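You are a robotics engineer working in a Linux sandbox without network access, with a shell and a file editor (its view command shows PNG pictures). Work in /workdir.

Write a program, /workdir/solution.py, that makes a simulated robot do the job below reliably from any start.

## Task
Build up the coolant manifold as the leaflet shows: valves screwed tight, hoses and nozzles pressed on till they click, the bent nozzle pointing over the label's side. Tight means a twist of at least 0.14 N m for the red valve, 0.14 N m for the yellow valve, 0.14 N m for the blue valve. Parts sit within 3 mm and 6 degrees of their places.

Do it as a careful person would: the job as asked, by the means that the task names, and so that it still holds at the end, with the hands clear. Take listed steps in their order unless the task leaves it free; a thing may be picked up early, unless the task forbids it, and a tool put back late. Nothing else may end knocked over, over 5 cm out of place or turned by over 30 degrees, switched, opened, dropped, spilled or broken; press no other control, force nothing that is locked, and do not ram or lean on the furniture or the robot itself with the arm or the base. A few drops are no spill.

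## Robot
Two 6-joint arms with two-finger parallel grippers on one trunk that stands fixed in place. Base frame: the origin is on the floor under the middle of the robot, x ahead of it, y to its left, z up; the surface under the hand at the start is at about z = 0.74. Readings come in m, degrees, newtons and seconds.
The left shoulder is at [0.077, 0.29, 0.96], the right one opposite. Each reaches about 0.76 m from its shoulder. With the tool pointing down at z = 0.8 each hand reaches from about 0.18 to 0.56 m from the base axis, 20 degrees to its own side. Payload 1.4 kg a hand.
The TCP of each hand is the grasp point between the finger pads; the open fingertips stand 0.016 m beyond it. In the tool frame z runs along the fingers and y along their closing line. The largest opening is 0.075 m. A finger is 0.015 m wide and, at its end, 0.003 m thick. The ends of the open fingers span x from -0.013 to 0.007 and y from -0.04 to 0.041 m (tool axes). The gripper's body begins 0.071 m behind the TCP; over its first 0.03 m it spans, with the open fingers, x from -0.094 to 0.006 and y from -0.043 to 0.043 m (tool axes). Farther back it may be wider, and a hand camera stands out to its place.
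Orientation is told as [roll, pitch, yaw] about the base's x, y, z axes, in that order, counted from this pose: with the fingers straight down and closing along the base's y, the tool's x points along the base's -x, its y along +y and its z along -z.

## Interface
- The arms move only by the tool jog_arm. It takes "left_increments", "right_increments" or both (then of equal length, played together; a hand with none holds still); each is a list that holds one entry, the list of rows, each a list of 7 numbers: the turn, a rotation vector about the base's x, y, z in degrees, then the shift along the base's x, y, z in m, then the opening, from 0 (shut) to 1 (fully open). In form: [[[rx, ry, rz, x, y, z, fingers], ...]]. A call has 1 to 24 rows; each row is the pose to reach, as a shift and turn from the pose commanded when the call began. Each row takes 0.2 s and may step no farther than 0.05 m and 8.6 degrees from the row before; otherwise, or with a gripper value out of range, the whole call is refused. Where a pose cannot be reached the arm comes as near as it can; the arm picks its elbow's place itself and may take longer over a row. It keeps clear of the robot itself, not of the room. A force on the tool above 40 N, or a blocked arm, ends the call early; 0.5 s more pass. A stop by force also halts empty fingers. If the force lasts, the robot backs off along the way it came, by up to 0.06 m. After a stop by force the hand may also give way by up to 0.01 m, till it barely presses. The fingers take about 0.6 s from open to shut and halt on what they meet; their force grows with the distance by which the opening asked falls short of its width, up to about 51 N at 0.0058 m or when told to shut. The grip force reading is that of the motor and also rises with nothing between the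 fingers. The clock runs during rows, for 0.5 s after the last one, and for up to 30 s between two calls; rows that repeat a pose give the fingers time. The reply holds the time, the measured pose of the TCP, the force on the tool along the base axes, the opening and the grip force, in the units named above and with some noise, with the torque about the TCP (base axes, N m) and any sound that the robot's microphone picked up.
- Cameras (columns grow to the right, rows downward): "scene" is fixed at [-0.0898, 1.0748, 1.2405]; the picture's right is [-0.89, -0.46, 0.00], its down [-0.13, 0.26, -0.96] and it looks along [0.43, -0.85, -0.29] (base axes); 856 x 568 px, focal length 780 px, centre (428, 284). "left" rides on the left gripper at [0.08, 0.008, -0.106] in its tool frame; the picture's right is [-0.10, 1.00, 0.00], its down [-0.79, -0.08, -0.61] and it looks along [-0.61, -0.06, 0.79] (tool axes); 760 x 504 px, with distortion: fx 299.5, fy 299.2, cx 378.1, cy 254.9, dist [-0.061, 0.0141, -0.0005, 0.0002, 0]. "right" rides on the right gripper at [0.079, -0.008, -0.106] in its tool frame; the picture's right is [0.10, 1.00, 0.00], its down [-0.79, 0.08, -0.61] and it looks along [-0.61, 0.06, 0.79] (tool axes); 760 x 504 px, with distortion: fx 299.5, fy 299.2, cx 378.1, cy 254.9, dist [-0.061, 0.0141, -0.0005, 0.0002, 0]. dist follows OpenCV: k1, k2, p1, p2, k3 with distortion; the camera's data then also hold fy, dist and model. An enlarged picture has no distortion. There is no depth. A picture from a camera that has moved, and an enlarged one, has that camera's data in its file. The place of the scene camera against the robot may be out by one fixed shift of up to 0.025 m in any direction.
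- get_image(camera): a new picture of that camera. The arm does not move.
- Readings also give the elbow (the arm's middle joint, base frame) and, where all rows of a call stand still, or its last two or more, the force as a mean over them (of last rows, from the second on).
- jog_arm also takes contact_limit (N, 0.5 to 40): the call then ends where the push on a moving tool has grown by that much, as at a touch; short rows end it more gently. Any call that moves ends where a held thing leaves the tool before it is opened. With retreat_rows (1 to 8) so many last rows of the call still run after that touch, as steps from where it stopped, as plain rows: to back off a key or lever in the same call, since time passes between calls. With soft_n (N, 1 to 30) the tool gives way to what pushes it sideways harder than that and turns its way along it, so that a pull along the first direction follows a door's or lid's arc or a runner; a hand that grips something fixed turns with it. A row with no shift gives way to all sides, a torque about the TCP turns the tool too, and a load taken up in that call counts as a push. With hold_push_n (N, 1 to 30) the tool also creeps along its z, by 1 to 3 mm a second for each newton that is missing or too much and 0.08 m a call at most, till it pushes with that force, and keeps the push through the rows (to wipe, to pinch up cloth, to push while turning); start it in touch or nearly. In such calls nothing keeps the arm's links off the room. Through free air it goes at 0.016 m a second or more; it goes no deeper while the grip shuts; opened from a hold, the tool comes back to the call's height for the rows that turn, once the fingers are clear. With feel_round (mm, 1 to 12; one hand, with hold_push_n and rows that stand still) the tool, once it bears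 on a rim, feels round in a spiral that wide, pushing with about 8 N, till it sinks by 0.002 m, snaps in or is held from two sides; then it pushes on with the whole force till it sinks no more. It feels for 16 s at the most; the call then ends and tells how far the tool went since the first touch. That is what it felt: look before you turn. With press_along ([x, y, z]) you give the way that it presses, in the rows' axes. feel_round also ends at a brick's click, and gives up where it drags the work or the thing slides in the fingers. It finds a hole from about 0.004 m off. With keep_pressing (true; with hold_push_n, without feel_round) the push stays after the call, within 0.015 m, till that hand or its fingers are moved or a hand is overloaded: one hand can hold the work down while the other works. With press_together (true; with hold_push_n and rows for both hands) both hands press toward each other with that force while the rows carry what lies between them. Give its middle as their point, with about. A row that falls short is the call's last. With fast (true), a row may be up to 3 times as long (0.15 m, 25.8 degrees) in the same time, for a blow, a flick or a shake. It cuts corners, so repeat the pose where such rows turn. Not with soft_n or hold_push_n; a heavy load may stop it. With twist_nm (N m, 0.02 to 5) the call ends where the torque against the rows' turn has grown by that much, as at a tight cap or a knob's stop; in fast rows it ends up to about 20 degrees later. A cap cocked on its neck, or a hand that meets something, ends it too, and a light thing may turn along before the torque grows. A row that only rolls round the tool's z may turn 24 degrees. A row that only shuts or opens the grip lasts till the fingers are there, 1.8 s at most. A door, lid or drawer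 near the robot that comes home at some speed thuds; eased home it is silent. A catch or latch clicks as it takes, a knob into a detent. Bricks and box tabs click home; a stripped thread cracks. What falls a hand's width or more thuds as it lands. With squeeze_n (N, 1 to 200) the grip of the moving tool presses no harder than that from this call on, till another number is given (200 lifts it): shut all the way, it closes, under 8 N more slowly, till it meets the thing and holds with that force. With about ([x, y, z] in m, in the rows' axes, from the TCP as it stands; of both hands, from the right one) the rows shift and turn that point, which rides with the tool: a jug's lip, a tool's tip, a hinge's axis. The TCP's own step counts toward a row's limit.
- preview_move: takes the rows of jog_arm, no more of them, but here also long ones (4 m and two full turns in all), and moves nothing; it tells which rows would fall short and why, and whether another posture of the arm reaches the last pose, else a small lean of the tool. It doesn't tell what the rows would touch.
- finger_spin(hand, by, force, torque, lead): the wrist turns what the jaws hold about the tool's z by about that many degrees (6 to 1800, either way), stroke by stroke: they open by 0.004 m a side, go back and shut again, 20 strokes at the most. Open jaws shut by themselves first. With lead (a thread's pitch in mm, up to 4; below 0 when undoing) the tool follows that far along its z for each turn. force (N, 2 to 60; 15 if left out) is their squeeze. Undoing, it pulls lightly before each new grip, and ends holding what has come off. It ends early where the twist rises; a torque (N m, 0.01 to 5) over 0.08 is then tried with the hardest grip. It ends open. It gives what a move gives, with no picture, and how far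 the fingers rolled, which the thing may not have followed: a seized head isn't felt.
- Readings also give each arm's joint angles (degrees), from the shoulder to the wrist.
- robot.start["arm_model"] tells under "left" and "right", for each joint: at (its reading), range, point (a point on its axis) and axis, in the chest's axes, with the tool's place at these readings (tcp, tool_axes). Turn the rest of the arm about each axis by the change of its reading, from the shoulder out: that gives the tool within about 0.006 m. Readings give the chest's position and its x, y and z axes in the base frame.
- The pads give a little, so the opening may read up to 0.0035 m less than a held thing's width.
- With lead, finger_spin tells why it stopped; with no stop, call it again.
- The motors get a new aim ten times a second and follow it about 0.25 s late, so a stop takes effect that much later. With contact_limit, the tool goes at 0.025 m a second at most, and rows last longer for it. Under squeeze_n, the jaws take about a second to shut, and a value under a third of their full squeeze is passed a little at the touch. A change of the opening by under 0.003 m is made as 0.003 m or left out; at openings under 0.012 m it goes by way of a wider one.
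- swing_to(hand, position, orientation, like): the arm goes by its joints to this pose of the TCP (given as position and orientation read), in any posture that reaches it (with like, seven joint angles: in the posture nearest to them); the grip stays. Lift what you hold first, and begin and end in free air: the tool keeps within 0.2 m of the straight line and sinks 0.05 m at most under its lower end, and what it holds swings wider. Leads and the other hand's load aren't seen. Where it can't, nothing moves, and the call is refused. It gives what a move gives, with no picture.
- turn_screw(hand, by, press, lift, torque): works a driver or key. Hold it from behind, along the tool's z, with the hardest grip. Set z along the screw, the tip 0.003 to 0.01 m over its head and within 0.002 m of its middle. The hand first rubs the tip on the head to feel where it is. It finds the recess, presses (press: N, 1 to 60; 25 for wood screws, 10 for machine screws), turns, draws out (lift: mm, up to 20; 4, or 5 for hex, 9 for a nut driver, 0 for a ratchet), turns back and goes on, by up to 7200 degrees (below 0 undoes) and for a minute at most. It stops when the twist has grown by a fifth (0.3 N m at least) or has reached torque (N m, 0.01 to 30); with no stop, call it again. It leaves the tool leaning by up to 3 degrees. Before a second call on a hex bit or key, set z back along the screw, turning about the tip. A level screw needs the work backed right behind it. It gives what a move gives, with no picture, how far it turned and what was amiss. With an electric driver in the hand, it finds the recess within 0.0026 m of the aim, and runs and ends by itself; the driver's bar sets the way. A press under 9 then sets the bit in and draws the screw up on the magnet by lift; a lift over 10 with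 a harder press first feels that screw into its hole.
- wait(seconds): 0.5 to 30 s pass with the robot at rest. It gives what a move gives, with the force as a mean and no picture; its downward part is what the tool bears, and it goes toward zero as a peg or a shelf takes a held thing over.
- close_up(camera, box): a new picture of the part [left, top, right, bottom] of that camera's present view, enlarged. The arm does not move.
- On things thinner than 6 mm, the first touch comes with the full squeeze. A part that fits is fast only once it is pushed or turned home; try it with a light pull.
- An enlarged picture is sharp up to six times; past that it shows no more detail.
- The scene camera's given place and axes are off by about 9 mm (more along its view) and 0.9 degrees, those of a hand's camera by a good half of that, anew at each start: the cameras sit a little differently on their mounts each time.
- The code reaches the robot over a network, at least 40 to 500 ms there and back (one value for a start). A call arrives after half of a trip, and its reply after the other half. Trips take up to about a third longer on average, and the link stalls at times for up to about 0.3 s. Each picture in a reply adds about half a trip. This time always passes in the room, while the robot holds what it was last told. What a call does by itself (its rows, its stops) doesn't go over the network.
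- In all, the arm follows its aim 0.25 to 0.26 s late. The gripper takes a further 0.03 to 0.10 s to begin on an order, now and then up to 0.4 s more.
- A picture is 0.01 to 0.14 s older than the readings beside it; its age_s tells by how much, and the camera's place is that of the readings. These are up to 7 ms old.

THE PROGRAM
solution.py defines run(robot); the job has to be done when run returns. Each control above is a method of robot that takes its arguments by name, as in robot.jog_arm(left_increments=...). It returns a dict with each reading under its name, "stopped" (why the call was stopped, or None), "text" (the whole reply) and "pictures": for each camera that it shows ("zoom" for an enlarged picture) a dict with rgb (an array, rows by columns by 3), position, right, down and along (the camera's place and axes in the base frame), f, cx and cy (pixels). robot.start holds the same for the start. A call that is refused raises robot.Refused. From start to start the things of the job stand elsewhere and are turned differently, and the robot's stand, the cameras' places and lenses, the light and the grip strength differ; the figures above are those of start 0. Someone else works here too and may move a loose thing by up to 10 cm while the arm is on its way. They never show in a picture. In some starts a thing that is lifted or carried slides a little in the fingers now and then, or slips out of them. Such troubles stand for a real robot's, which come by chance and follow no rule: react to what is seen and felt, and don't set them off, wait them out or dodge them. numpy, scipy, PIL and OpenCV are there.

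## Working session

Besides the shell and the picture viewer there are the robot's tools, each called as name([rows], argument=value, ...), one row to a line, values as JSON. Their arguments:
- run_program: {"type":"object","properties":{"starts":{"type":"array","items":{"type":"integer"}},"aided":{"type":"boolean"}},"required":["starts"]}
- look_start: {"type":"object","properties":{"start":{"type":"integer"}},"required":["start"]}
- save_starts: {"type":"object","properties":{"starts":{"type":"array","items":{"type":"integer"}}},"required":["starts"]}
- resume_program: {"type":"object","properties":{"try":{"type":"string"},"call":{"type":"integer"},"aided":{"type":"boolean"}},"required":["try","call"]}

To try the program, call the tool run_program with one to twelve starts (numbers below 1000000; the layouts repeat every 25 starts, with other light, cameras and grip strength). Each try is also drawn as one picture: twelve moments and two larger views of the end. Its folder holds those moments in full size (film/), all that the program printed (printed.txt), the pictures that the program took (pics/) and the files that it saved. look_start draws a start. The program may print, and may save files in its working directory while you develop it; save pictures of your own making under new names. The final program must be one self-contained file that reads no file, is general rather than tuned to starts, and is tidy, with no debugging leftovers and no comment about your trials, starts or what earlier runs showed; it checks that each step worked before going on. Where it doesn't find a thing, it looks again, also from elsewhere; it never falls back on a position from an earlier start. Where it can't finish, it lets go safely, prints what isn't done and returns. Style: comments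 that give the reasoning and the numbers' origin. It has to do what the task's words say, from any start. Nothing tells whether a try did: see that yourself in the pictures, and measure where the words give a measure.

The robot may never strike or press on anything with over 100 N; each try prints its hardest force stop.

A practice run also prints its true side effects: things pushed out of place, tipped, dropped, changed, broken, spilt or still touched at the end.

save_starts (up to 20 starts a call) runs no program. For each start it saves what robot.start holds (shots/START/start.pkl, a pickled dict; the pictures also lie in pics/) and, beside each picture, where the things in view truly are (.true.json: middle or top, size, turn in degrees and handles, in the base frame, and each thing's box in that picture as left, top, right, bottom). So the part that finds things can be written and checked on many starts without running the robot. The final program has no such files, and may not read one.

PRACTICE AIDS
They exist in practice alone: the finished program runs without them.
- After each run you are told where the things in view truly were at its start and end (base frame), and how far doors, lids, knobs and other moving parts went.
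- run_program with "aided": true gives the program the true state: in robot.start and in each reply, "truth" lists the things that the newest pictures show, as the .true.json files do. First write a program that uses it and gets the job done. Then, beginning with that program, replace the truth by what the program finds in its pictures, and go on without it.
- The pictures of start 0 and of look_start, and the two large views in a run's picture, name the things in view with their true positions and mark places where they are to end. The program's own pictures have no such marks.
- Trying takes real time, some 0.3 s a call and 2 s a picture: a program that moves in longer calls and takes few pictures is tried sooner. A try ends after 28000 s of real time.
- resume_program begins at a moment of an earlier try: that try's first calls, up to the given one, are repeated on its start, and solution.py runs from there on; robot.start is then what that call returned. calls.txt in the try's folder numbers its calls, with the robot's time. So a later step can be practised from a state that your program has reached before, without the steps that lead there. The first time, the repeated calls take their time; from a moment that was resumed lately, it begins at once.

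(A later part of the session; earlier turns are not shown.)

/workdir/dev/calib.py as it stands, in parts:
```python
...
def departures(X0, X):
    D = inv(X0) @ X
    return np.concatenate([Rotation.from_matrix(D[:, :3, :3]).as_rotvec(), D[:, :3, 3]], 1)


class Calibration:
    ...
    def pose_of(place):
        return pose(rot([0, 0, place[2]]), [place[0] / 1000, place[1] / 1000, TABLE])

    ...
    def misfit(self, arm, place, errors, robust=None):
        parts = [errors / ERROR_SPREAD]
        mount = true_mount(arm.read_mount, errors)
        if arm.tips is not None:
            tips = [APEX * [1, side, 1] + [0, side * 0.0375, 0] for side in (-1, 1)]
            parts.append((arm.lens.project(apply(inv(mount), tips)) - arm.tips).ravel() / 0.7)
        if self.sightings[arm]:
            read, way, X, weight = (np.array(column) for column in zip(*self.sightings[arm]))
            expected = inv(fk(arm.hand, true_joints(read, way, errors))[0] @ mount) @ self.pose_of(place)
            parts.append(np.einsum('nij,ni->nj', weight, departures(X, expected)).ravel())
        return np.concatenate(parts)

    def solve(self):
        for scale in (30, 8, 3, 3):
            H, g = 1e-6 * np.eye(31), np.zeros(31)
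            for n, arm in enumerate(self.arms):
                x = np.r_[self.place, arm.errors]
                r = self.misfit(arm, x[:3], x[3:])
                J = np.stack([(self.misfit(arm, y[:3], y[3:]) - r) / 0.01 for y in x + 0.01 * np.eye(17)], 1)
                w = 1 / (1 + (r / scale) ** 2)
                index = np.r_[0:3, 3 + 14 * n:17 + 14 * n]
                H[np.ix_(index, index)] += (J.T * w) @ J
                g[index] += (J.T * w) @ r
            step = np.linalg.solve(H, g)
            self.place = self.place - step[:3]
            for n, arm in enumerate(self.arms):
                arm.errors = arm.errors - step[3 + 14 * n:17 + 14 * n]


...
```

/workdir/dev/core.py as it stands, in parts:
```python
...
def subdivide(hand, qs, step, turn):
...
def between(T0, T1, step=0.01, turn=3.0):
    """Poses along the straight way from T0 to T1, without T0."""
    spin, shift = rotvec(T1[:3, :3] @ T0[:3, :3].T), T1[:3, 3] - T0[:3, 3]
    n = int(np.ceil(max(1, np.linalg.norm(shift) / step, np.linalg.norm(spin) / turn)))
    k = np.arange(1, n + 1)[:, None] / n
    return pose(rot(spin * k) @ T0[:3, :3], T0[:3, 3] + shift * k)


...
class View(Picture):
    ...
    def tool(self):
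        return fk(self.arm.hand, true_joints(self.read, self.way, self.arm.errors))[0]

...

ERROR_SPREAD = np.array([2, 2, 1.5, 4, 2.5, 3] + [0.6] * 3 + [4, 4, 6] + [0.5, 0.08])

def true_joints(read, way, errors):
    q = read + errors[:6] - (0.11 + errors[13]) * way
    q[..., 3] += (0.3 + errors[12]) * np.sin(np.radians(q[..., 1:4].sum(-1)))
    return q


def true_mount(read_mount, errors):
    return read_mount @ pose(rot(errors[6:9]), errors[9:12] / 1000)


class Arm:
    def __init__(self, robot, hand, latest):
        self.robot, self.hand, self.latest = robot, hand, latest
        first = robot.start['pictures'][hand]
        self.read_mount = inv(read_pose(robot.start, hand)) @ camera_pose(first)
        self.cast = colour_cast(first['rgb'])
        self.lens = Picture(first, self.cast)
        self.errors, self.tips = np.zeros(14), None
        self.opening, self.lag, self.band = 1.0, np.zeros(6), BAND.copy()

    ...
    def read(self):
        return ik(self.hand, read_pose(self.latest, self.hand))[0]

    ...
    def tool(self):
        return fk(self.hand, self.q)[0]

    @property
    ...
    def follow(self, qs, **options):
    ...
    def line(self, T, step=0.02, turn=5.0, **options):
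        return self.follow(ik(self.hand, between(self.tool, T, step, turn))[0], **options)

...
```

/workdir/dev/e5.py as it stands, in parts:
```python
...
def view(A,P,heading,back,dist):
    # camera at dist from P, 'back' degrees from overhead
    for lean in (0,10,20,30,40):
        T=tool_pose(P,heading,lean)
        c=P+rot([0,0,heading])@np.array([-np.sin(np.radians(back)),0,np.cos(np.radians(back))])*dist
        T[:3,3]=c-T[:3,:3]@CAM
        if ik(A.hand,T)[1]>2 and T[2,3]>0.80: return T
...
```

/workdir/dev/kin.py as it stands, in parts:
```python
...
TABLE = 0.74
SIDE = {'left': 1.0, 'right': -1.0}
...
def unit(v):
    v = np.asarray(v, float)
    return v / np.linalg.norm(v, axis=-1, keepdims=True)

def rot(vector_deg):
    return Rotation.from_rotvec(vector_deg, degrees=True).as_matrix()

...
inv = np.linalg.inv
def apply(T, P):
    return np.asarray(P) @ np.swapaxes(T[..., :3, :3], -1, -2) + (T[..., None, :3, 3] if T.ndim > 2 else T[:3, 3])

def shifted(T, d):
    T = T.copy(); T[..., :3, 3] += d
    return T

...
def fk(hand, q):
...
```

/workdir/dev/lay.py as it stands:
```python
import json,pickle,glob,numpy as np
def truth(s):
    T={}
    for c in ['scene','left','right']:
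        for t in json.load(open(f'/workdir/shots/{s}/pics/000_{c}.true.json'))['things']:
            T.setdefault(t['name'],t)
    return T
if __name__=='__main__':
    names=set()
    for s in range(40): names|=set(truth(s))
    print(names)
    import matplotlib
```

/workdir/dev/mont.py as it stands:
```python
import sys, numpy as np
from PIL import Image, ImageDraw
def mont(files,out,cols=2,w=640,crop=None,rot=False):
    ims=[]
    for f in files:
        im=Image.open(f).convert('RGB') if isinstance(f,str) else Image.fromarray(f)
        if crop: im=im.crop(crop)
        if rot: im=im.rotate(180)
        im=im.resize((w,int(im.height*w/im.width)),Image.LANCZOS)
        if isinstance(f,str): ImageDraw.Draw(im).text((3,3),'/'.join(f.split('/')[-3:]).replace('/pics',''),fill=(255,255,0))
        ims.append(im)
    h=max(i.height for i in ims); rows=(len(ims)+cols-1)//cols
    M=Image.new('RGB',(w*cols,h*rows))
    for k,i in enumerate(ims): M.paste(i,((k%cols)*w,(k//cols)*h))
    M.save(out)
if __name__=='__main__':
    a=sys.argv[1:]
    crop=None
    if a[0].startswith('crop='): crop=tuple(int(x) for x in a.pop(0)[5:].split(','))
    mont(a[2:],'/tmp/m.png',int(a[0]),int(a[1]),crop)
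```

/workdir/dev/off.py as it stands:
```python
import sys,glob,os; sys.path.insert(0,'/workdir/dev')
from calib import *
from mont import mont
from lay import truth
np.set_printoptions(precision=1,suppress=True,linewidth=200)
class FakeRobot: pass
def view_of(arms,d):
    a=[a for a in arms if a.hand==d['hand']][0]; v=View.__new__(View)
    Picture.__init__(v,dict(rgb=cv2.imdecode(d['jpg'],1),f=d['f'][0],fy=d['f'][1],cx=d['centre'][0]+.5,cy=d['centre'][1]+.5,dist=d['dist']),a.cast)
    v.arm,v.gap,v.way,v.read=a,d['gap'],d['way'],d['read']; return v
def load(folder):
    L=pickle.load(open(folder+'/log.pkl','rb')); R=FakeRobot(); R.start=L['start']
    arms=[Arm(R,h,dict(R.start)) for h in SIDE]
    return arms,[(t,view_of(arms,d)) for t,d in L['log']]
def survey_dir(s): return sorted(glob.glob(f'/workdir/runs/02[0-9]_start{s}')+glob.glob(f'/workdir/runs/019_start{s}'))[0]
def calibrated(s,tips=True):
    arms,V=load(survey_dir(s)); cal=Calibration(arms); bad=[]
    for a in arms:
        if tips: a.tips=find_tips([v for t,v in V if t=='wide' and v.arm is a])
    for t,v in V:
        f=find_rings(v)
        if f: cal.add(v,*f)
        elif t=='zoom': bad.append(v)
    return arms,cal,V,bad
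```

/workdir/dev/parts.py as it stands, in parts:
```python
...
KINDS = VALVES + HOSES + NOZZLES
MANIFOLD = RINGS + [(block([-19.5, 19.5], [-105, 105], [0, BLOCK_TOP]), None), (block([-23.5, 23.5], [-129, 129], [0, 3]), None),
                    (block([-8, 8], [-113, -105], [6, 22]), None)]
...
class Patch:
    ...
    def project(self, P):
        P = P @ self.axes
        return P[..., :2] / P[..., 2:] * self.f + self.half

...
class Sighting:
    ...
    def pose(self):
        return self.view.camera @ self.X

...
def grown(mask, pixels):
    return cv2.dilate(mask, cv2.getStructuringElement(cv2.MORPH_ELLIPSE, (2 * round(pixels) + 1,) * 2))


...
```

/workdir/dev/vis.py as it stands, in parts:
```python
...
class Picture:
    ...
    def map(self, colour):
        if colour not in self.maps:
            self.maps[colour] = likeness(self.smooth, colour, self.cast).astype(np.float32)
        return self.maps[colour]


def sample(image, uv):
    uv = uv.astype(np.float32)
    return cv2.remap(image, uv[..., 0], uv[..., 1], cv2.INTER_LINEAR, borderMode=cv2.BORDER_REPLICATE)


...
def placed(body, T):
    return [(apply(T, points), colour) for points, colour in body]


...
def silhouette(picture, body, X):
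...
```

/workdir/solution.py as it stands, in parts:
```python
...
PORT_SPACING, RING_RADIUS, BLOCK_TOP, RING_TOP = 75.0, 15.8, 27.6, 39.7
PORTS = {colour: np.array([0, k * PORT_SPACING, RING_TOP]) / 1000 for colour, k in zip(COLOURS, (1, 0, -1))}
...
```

```bash
cd /workdir; cat > /tmp/b.py <<'E'
exec(open('/workdir/dev/off.py').read())
from parts import *
from scipy.optimize import least_squares
R=pickle.load(open('/tmp/R.pkl','rb')); K={k.name:k for k in KINDS}
Q0=np.array([0,20,80,60,0,0]); N=14+6+6+6
for out,_,A,place in R:
  for mode in ('','b','bg','br'):
    D={}
    for h,mount,tips,S,err in A:
        G=[o for o in out if o['good'] and o['kind']==o['near'] and o['hand']==h and o['kind']!='bent nozzle' and np.linalg.norm(o['d'])<0.06]
        D[h]=(mount,[np.array(c) for c in zip(*S)],np.array([o['read'] for o in G]),np.array([o['way'] for o in G]),np.array([apply(o['X'],K[o['kind']].middle) for o in G]),np.array([o['t']['centre'] for o in G]))
    def cam(h,p,read,way):
        q=true_joints(read,way,p[:14])+('g' in mode)*p[20:26]*(read-Q0)/57.3
        T=fk(h,q)[0]@true_mount(D[h][0],p[:14]); B=np.array([0.06,0.3*SIDE[h],0.9])
        return pose(p=B+('b' in mode)*p[14:17]/1000)@pose(rot(('r' in mode)*p[17:20]))@pose(p=-B)@T
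    def res(x,split=False):
        r=[];e=[]
        for h,p in (('left',x[3:3+N]),('right',x[3+N:])):
            mount,(read,way,X,W),pr,pw,P,Tc=D[h]
            r.append(np.einsum('nij,ni->nj',W,departures(X,inv(cam(h,p,read,way))@Calibration.pose_of(x))).ravel())
            Ci=inv(cam(h,p,pr,pw)); E=np.einsum('nij,nj->ni',Ci[:,:3,:3],Tc)+Ci[:,:3,3]; u=unit(P); d=E-P; d=d-u*(d*u).sum(1,keepdims=True); e.append(np.linalg.norm(d,axis=1)*1000)
            r.append(d.ravel()/0.0012); r.append(p/np.r_[ERROR_SPREAD,[8]*3,[1.5]*3,[3]*6,[1]*6])
        return e if split else np.concatenate(r)
    x=np.zeros(3+2*N); x[:3]=place; x[3:17]=A[0][4]; x[3+N:17+N]=A[1][4]
    x=least_squares(res,x,x_scale='jac',max_nfev=4).x
    s=least_squares(res,x,loss='cauchy',f_scale=2,x_scale='jac',max_nfev=12); x=s.x; e=res(x,True)
    print(out[0]['s'],mode,'cost %.0f'%s.cost,x[:3],'med',[float(np.median(k).round(1)) for k in e],*[(p[:6] if mode=='' else p[14:17] if mode=='b' else p[20:26] if mode=='bg' else p[17:20]) for p in (x[3:3+N],x[3+N:])])
E
python3 /tmp/b.py | tr -s ' '
```

```text
0 cost 402 [472.9 71.1 -0.4] med [3.2, 6.1] [-0.7 0.3 0.8 1.1 -0.6 2.4] [-1.5 4.2 -2.3 9.5 -1.4 -2.2]
0 b cost 136 [481.4 70.6 -0.1] med [1.7, 1.5] [15.5 -1.2 -0.9] [ 43.3 -7.5 -20.1]
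0 bg cost 125 [481. 70.2 -0.1] med [1.7, 1.2] [ 0. 1.2 0.7 -0.1 -0.5 0. ] [ 0.1 1.5 0.5 0. -0.2 0.1]
0 br cost 129 [480.7 70. -0. ] med [1.7, 1.7] [ 0.2 -1. -0.1] [ 0. -0. 0.2]
1 cost 168 [528.6 -79.2 0.2] med [2.6, 1.5] [ 0.7 3.5 -1.4 2.3 0.1 0.5] [ 0. 1.2 -0.9 0.8 -0.8 -1.5]
1 b cost 73 [530.8 -79. -0.1] med [1.9, 1.2] [23. -1.3 -1.5] [ 4.8 -0.8 -1.9]
1 bg cost 63 [530.4 -79.1 -0.1] med [1.6, 1.0] [-0.1 1.3 0.7 0.1 -0.8 0.1] [-0.1 0.6 0.2 -0.4 -0.7 -0. ]
1 br cost 66 [530.7 -79.2 -0.1] med [1.4, 1.1] [ 0.2 -0.9 0. ] [ 0. -0.7 0. ]
2 cost 84 [529.8 19.5 -0.2] med [1.2, 1.7] [-0.6 0.6 0.3 -1.6 -1. -0.6] [-0.3 1.5 -1. 1.3 -1.5 -1. ]
2 b cost 55 [530.2 19.5 -0.1] med [0.7, 1.3] [-1.2 -0.3 2.2] [ 6.5 -2.1 1.1]
2 bg cost 47 [530.1 19.4 -0.1] med [0.7, 1.1] [-0. 1.4 0.7 -0.3 -0.4 0. ] [ 0.2 1.3 0.5 -0. -0.1 0. ]
2 br cost 53 [530.2 19.5 -0.1] med [0.6, 1.1] [ 0.2 0.2 -0.2] [-0.2 -0.3 -0.1]
3 cost 173 [480.7 71. 0. ] med [2.4, 1.5] [ 0.3 2.5 -2.7 3.6 0.3 -0.4] [ 0.1 0.6 -0.2 -1.3 -1.4 -1.6]
3 b cost 71 [481.2 70.1 0. ] med [1.8, 1.3] [14.8 -0.6 1.7] [ 0.4 -1.5 0.4]
3 bg cost 58 [480.8 70. 0. ] med [1.4, 1.1] [ 0.1 1.3 0.7 -0.3 -0.5 0.1] [ 0.1 1.3 0.5 -0.5 -0.6 0.1]
3 br cost 59 [480.8 70.3 0. ] med [1.4, 1.3] [ 0.1 -1.3 -0. ] [-0.4 -0.4 -0.1]
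5 cost 85 [482.1 -81.2 0.1] med [2.0, 1.6] [-0.5 0. 0.6 -2.7 1.3 -2.8] [ 0.2 0.8 -0.7 -0.9 0.1 -3.8]
5 b cost 52 [481.7 -80.7 0.2] med [0.6, 1.4] [-10.6 0.8 4.3] [0.9 1.2 8.5]
5 bg cost 42 [481.7 -80.3 0.2] med [0.6, 1.2] [-0.1 0.9 0.1 -0.6 -0.8 0. ] [ 0.2 1.8 0.8 -0.5 -0.4 0. ]
5 br cost 41 [481.3 -80.3 0.1] med [0.6, 1.4] [ 0.1 -0.5 0.1] [-0.2 -1.2 0. ]
6 cost 184 [480. 20. 0.3] med [1.6, 1.2] [-0.9 2.8 -3.4 5.5 -2.1 1.5] [ 0.8 0.5 -0. -1.1 1.2 -0.1]
6 b cost 72 [480.8 19.9 0. ] med [1.9, 1.1] [23.6 -1.4 -3.8] [0.4 1.8 1.1]
6 bg cost 63 [480.6 20. -0. ] med [1.5, 1.0] [ 0.2 1.7 0.9 0. -0.8 0. ] [-0.1 1.2 0.8 0.2 -0.4 0. ]
6 br cost 59 [480.3 19.8 0. ] med [1.5, 1.1] [ 0.2 -1.3 -0.4] [-0. -0.8 0.2]
7 cost 162 [481.2 -29.7 0.2] med [2.0, 1.7] [ 0.2 2.4 -2.5 3.5 0.2 2.5] [ 0.6 0.3 -0.2 -1.6 -0.6 -3.3]
7 b cost 69 [480.9 -29.8 -0. ] med [1.4, 1.3] [16. 0.5 2.5] [-4.8 1.1 0.5]
7 bg cost 57 [480.7 -29.9 -0.1] med [1.3, 1.1] [ 0.1 1.3 0.7 -0.1 -0.5 0. ] [-0.1 1.4 0.6 -0.3 -0.6 -0. ]
7 br cost 62 [480.7 -30. 0. ] med [1.1, 1.3] [ 0.4 -1. -0. ] [ 0.1 -0.5 0.1]
8 cost 176 [482. -30.7 0.1] med [2.5, 3.2] [ 0.2 1.2 -1.1 0.5 0.8 1.6] [ 0.8 -0.7 2.7 -5.5 -0.4 0.8]
8 b cost 81 [481.5 -30.3 -0.1] med [2.0, 1.4] [ 7.2 0.6 -2.1] [-14.5 -1.1 -2. ]
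8 bg cost 59 [480.6 -29.9 -0.1] med [1.4, 1.4] [-0.2 1.5 0.8 -0.4 -0.7 -0. ] [-0.1 1.7 1.1 -0. -0.4 0. ]
8 br cost 71 [480.8 -30.3 0. ] med [1.2, 1.4] [ 0.2 -1.4 0.1] [-0.2 -0.4 -0. ]
```

```bash
cd /workdir; python3 - <<'E'
s=open('/workdir/dev/core.py').read()
a=s.index('ERROR_SPREAD ='); b=s.index('def true_mount')
s=s[:a]+'''ERROR_SPREAD = np.array([1.2, 1.2, 1.2, 4, 2, 3] + [0.6] * 3 + [4, 4, 6] + [18, 4, 8])
SAG = np.array([0, 1.35, 0.7, -0.2, -0.55, 0]) / 57.3
PLAY = 0.08


def true_joints(read, way, errors):
    return read + errors[:6] + SAG * (read - [0, 0, 80, 60, 0, 0]) - PLAY * way


def true_tool(hand, q, errors):
    return shifted(fk(hand, q)[0], errors[12:] / 1000)


'''+s[b:]
s=s.replace("return fk(self.arm.hand, true_joints(self.read, self.way, self.arm.errors))[0]","return true_tool(self.arm.hand, true_joints(self.read, self.way, self.arm.errors), self.arm.errors)")
s=s.replace("np.zeros(14)","np.zeros(15)").replace("        return fk(self.hand, self.q)[0]\n","""        return self.fk(self.q)

    def fk(self, q):
        return true_tool(self.hand, q, self.errors)

    def ik(self, T):
        return ik(self.hand, shifted(T, -self.errors[12:] / 1000))
""").replace("self.follow(ik(self.hand, between(self.tool, T, step, turn))[0]","self.follow(self.ik(between(self.tool, T, step, turn))[0]")
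open('/workdir/dev/core.py','w').write(s)
s=open('/workdir/dev/calib.py').read()
s=s.replace("inv(fk(arm.hand, true_joints(read, way, errors))[0] @ mount)","inv(true_tool(arm.hand, true_joints(read, way, errors), errors) @ mount)")
s=s.replace("eye(31), np.zeros(31)","eye(33), np.zeros(33)").replace("eye(17)","eye(18)").replace("3 + 14 * n:17 + 14 * n","3 + 15 * n:18 + 15 * n")
open('/workdir/dev/calib.py','w').write(s)
E
cat > /tmp/b.py <<'E'
exec(open('/workdir/dev/off.py').read())
from parts import *
R=pickle.load(open('/tmp/R.pkl','rb')); K={k.name:k for k in KINDS}
for out,_,A,place in R:
    s=out[0]['s']; arms,cal,V,bad=calibrated(s); M=np.array([round((cal.place[0]-30)/50)*50+30,round((cal.place[1]-20)/50)*50+20,0]); G2=Calibration.pose_of(M)@inv(cal.manifold); print(s,cal.place)
    for a in arms:
        G=[o for o in out if o['good'] and o['kind']==o['near'] and o['hand']==a.hand and o['kind']!='bent nozzle' and np.linalg.norm(o['d'])<0.06]; e=[];dz=[]
        for o in G:
            C=G2@a.fk(true_joints(o['read'],o['way'],a.errors))@a.mount; P=apply(o['X'],K[o['kind']].middle); E=apply(inv(C),o['t']['centre']); d=E-P; u=unit(P); e.append(np.linalg.norm(d-u*(d@u))*1000)
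        print('   ',a.errors,'rms %.2f'%np.sqrt(np.mean(cal.misfit(a,cal.place,a.errors)**2)),'err',np.percentile(e,[50,80,100]))
E
python3 /tmp/b.py | tr -s ' '
```

```text
0 [453.5 72.8 -0.6]
 [ -0.6 0.1 -1. 3. -0.3 2.6 -0.3 0.2 0.5 -3.2 -2.1 13.5 -13.4 2.7 -0.9] rms 0.70 err [44.7 47.4 50.9]
 [ 0.1 -1.1 -3.5 14.3 -2.2 -0.9 0.4 -0.3 -0.2 7.4 -1.6 0.8 13.4 -2.7 -34.2] rms 4.81 err [45.1 46.9 47.9]
1 [517.7 -78. -0. ]
 [ 0.3 -0.4 -0.4 4. 0.6 -0.2 -0.2 -0.1 0.6 -1.8 4.2 5.1 7.5 0.7 -5.1] rms 0.92 err [2.6 3.3 4.4]
 [ 0. -0. -2. 2.7 -1.1 -1.2 -0.2 -0.3 -0.5 -2.3 1.8 1.6 -7.5 -0.7 -7.2] rms 0.66 err [2. 2.5 4.5]
2 [525.9 23.4 0.1]
 [-0.3 -0.1 -1.3 0.2 -0.9 -1.8 -0. -0.6 1.1 2.5 -1.2 5.1 -4.6 1.8 -5.6] rms 2.37 err [1.6 2. 3.5]
 [ 0.1 -0.3 -1.1 2.4 -1.9 -1.4 -0.3 -0.5 0. 6.6 -1.3 0.3 4.6 -1.8 -5. ] rms 0.80 err [1.9 2.6 5.4]
3 [472.8 70.9 0.1]
 [ 0.2 0.1 -1.2 3.7 1. 0. -0.3 0.7 -0. -2.8 -0.7 1.3 6.2 1. -4.1] rms 0.82 err [2.7 3.5 4.8]
 [ 0.1 -0.5 -1.3 0.4 -1.6 -1.6 0. -0.3 -0.3 -0.2 -0.9 12. -6.2 -1. -6.8] rms 0.79 err [1.8 2.8 3.8]
5 [484.5 -84.3 -0.1]
 [-0.1 -0.2 -1.4 -1.5 1.5 -1.9 -0.5 0.4 -0.2 -6.1 3.4 1.7 -3.6 0.8 -4.2] rms 0.62 err [2. 2.4 3. ]
 [-0. 0.9 -1.3 -0.3 0.1 -4.5 -0.1 -0.8 -0.2 7.2 5.8 6. 3.6 -0.8 3. ] rms 0.81 err [1.9 4.2 7.5]
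6 [469.5 23.7 0.4]
 [-0.4 0.2 -1.4 5.6 -1.6 2. 0. 0.9 0. -5.6 6.7 8.8 8.7 -1.2 -8.3] rms 0.73 err [2.8 4.8 5.2]
 [ 0.9 0. -1.3 0.1 0.9 -0.6 -0.6 -0.4 0.4 -2.4 -0. 1.3 -8.7 1.2 -2.5] rms 0.73 err [1.2 3.7 5.1]
7 [475.1 -29.3 0.1]
 [ 0.1 -0.2 -0.7 3.5 1.2 2.7 -0.2 0.2 -0.4 0.6 4. 8.6 9.2 0.8 -4.5] rms 0.94 err [2. 2.4 4. ]
 [ 0.3 0. -1.7 -0.4 -0.9 -3.7 -0.1 0.1 0.1 3.4 -0.8 -3.4 -9.2 -0.8 -3.9] rms 0.78 err [1.6 2.9 3.7]
8 [484.7 -28.6 0.1]
 [ 0.4 -0.6 -1.3 2.1 1.4 1.9 0.1 0.2 -0.1 -3. -2.3 -1.3 10.2 0.5 -8.3] rms 0.78 err [2.4 3.2 4.6]
 [ 0.1 -0.4 -1.2 -3.2 -0.5 0. -0.1 -0.7 -0.5 3. -3.3 7.9 -10.2 -0.5 -3.2] rms 0.82 err [2.1 3.1 3.6]
```

```bash
cd /workdir; cat > dev/world.py <<'E'
from parts import *
#BEGIN
def solid(x, y, z, radius=0.0):
    """A box (ranges in mm) whose sides are grown by radius; with no extent in x and y it is a cylinder."""
    low, high = np.array([x, y, z], float).T / 1000
    return pose(p=(low + high) / 2), (high - low) / 2, radius / 1000


def cylinder(z0, z1, radius, y=0.0):
    return solid((0, 0), (y, y), (z0, z1), radius)


def solids_of(kind, T):
    length = kind.length * 1000
    own = {'valve': [cylinder(9, 23, 13.9), cylinder(23, 49, 12.2), cylinder(0, 61, 7)],
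           'hose': [cylinder(0, length - 16, 11), cylinder(0, length, 7)],
           'nozzle': [cylinder(0, 17, 11), cylinder(0, length, 6.5)]}[kind.family]
    if not kind.round:
        own.append(solid((0, 0), (-13, 13), (27, 43), 3) if kind.colour == 'yellow' else solid((-18, 0), (0, 0), (25, 34), 4))
    return [(T @ frame, half, radius) for frame, half, radius in own]


MANIFOLD_SOLIDS = ([solid((-19.5, 19.5), (-105, 105), (-20, BLOCK_TOP)), solid((-23.5, 23.5), (-129, 129), (-20, 3)),
                    solid((-15, 15), (-123, 123), (-20, 6)), solid((-8, 8), (-113, -105), (-20, 22))]
                   + [cylinder(0, RING_TOP, RING_RADIUS, port[1] * 1000) for port in PORTS.values()])
STAND = solid((-300, 165), (-500, 500), (0, 900))


def distance_to(solids, P):
    nearest = np.full(P.shape[:-1], 1.0)
    for frame, half, radius in solids:
        d = np.abs((P - frame[:3, 3]) @ frame[:3, :3]) - half
        across = np.hypot(np.maximum(d[..., 0], 0), np.maximum(d[..., 1], 0)) + np.minimum(np.maximum(d[..., 0], d[..., 1]), 0) - radius
        nearest = np.minimum(nearest, np.hypot(np.maximum(across, 0), np.maximum(d[..., 2], 0)) + np.minimum(np.maximum(across, d[..., 2]), 0))
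    return nearest


def hand_balls(gap):
    """The hand as balls (x, y, z, radius) in the tool frame; the fingers' balls are points on their faces."""
    balls = []
    for back in (0, 7, 15, 24, 35, 50, 68, 87):
        edge, thick = -11 - back * 83 / 87, 3.5 + 0.2 * back + 0.0015 * back ** 2
        for x in np.linspace(6, edge, 3 + back // 15):
            balls += [(x, side * (gap * 500 + out), 16 - back, 0) for side in (-1, 1) for out in (0, thick)]
    balls += [(x, y, -86, 18) for x in (-80, -44, -8) for y in (-30, 0, 30)]
    balls += [(-44, 0, -125, 42), (-44, 0, -175, 50), (20, 0, -122, 13), (50, 0, -118, 13), (85, 0, -112, 21)]
    return np.array(balls) / 1000


class Clutter:
    """A height map of all that stands on the bench and is neither the manifold nor a part."""
    CELL, CORNER, SHAPE = 0.0025, np.array([0.15, -0.7]), (320, 560)
    LEVELS = np.r_[0.016, 0.024, np.arange(0.035, 0.3, 0.03)]

    def __init__(self):
        self.grid = self.CORNER + self.CELL * np.stack(np.indices(self.SHAPE), -1)
        self.votes = np.zeros(self.SHAPE + (4,), np.float32)
        self.distances = None

    def add(self, view, known, weight=1.0):
        """A cell is taken where the picture shows no bench both at its foot and 10 mm over it."""
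        C = view.camera
        bench = np.maximum(view.map('bench'), known)
        level = np.median(view.smooth[::4, ::4, 1][view.map('bench')[::4, ::4] > 0.5].tolist() or [120])
        paper = view.map('wood') < 0.5
        paper = (paper & (view.smooth.min(2) > 1.15 * level)).astype(np.float32)
        free, usable = 0, 1
        for height in (0.001, 0.011):
            P = apply(inv(C), np.concatenate([self.grid, np.full(self.SHAPE + (1,), TABLE + height)], -1))
            uv = view.project(P)
            inside = view.inside(uv, 2) & (P[..., 2] > 0.55 * np.linalg.norm(P, axis=-1))
            free = np.maximum(free, inside * (sample(view.map('bench'), uv) > 0.5))
            usable = usable * inside * (sample(known, uv) == 0)
        usable = np.maximum(usable, free)
        steep = weight * usable * ((C[2, 3] - TABLE) / np.linalg.norm(P, axis=-1)) ** 4
        taken = 1 - free
        self.votes += np.stack([2 * free, taken, taken * sample(view.map('wood'), uv), taken * sample(paper, uv)], -1) * steep[..., None]
        self.distances = None

    def heights(self):
        free, taken, wood, paper = np.moveaxis(self.votes, -1, 0)
        solid_ = cv2.morphologyEx((taken > free).astype(np.uint8), cv2.MORPH_OPEN, np.ones((3, 3), np.uint8))
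        share = lambda votes: cv2.blur(votes * solid_, (9, 9)) / (cv2.blur(taken * solid_, (9, 9)) + 1e-9)
        heights = np.where(share(wood) > 0.3, 0.016, 0.035) * solid_
        heights[cv2.distanceTransform(solid_, cv2.DIST_L2, 5) * self.CELL > 0.022] += 0.008
        sheet = cv2.morphologyEx((solid_ * share(paper) > 0.3).astype(np.uint8), cv2.MORPH_OPEN, np.ones((9, 9), np.uint8))
        sheet[self.grid[..., 0] < 0.5] = 0
        behind = np.maximum.accumulate(grown(sheet, 4) & grown(solid_, 0), 0)
        return np.maximum(heights, np.minimum(1.4 * self.CELL * behind.cumsum(0), 0.29))

    def distance(self, P):
        if self.distances is None:
            heights = self.heights()
            self.distances = np.stack([cv2.distanceTransform((heights <= below).astype(np.uint8), cv2.DIST_L2, 5)
                                       for below in np.r_[0, self.LEVELS[:-1] + 1e-4]], -1) * self.CELL - self.CELL
        i, j = np.moveaxis(np.clip(np.round((P[..., :2] - self.CORNER) / self.CELL), 0, np.array(self.SHAPE) - 1).astype(int), -1, 0)
        across, over = np.minimum(self.distances[i, j], 1), (P[..., 2:] - TABLE - self.LEVELS).astype(np.float32)
        return np.where((across > 0) & (over > 0), np.hypot(across, over), np.maximum(across, over)).min(-1)


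class World:
    def __init__(self, calibration):
        self.calibration, self.clutter = calibration, Clutter()
        self.loose, self.built = {}, {}

    @property
    def manifold(self):
        return self.calibration.manifold

    def fixed_body(self):
        return MANIFOLD + [piece for kind, T in self.built.items() for piece in placed(kind.body, T)]

    def solids(self, without=()):
        M = self.manifold
        things = [(kind, M @ T) for kind, T in self.built.items()] + list(self.loose.items())
        return ([STAND] + [(M @ frame, half, radius) for frame, half, radius in MANIFOLD_SOLIDS]
                + [piece for kind, T in things if kind not in without for piece in solids_of(kind, T)])

    def distance(self, P, without=()):
        """From points to the nearest thing on the bench, or 0.06 where nothing is nearer than that."""
        nearest = np.minimum(self.clutter.distance(P), 0.11)
        flat, out = P.reshape(-1, 3), nearest.reshape(-1)
        for piece in self.solids(without):
            reach = np.abs(piece[0][:3, :3]) @ (piece[1] + [piece[2], piece[2], 0]) + 0.08
            near = np.nonzero((np.abs(flat - piece[0][:3, 3]) < reach).all(1))[0]
            out[near] = np.minimum(out[near], distance_to([piece], flat[near]))
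        return nearest

    def clearance(self, T, balls, without=(), floor=True):
        P = apply(T, balls[:, :3])
        nearest = self.distance(P, without)
        return ((np.minimum(nearest, P[..., 2] - TABLE) if floor else nearest) - balls[:, 3]).min(-1)

    def route(self, arm, goal, balls, without=()):
        """Joint waypoints to the goal that keep 30 mm from everything, except as they leave and arrive."""
        start, lift = arm.q, np.array([0, -1.0, 0, 0, 0, 0])
        high = np.array([0, -10, 95, 20, 0, 0])
        routes = [[goal]] + [[(start + goal) / 2 + angle * lift, goal] for angle in (8, 16, 26)]
        routes += [[start + a * lift, goal + b * lift, goal] for a, b in ((8, 8), (4, 18), (18, 4), (18, 18), (30, 30), (45, 45))]
        for keep in ([1, 0, 0, 0, 1, 1], [1, 0, 0, 1, 1, 1], [1, 0.5, 0.5, 0.5, 1, 1]):
            routes.append([high + keep * (start - high), high + keep * (goal - high), goal])
        best = None
        for route in routes:
            T = arm.fk(subdivide(arm.hand, [start] + route, 0.015, 6))
            room = self.clearance(T, balls, without)
            gone = np.r_[0, np.cumsum(np.linalg.norm(np.diff(T[:, :3, 3], axis=0), axis=1))]
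            needed = np.minimum(0.03, np.minimum(0.7 * room[0] + 0.15 * gone, 0.7 * room[-1] + 0.15 * (gone[-1] - gone)))
            spare = (room - needed)[1:-1].min(initial=1.0)
            if best is None or spare > best[0]:
                best = spare, route
            if spare >= 0:
                break
        return best[1]
E
cat > /tmp/a.py <<'E'
exec(open('/workdir/dev/off.py').read())
from world import *
import multiprocessing as mp
cv2.setNumThreads(1)
R={r[0][0]['s']:r[0] for r in pickle.load(open('/tmp/R.pkl','rb'))}; K={k.name:k for k in KINDS}
def work(s):
    arms,cal,V,bad=calibrated(s); W=World(cal); H={a.hand:a for a in arms}
    for n in K:
        G=[o for o in R[s] if o['good'] and o['kind']==o['near']==n]
        if G:
            o=max(G,key=lambda o:o['st'][0]*o['st'][2]); a=H[o['hand']]; W.loose[K[n]]=a.fk(true_joints(o['read'],o['way'],a.errors))@a.mount@o['X']
    t0=time.time()
    for t,v in V:
        if t!='wide': continue
        Ci=inv(v.camera); body=placed(MANIFOLD,cal.manifold)+[p for k,T in W.loose.items() for p in placed(k.body,T)]
        W.clutter.add(v,v.hidden|grown(silhouette(v,body,Ci),5))
    h=W.clutter.heights(); print(time.time()-t0)
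    img=cv2.applyColorMap((np.sqrt(h/0.3)*255).astype('u1'),cv2.COLORMAP_JET)[...,::-1].copy()
    P=np.concatenate([W.clutter.grid,np.full(Clutter.SHAPE+(1,),0.75)],-1); img[distance_to(W.solids()[1:],P)<0]=255
    return img[::-1,::-1].copy()
mont(mp.Pool(2).map(work,(0,1,2,5,7,8)),'/tmp/m.png',2,600)
E
rm /tmp/m.png; python3 /tmp/a.py
```

```text
0.8975265026092529
0.9684746265411377
1.0487346649169922
0.8870677947998047
0.9790525436401367
1.079028844833374
```

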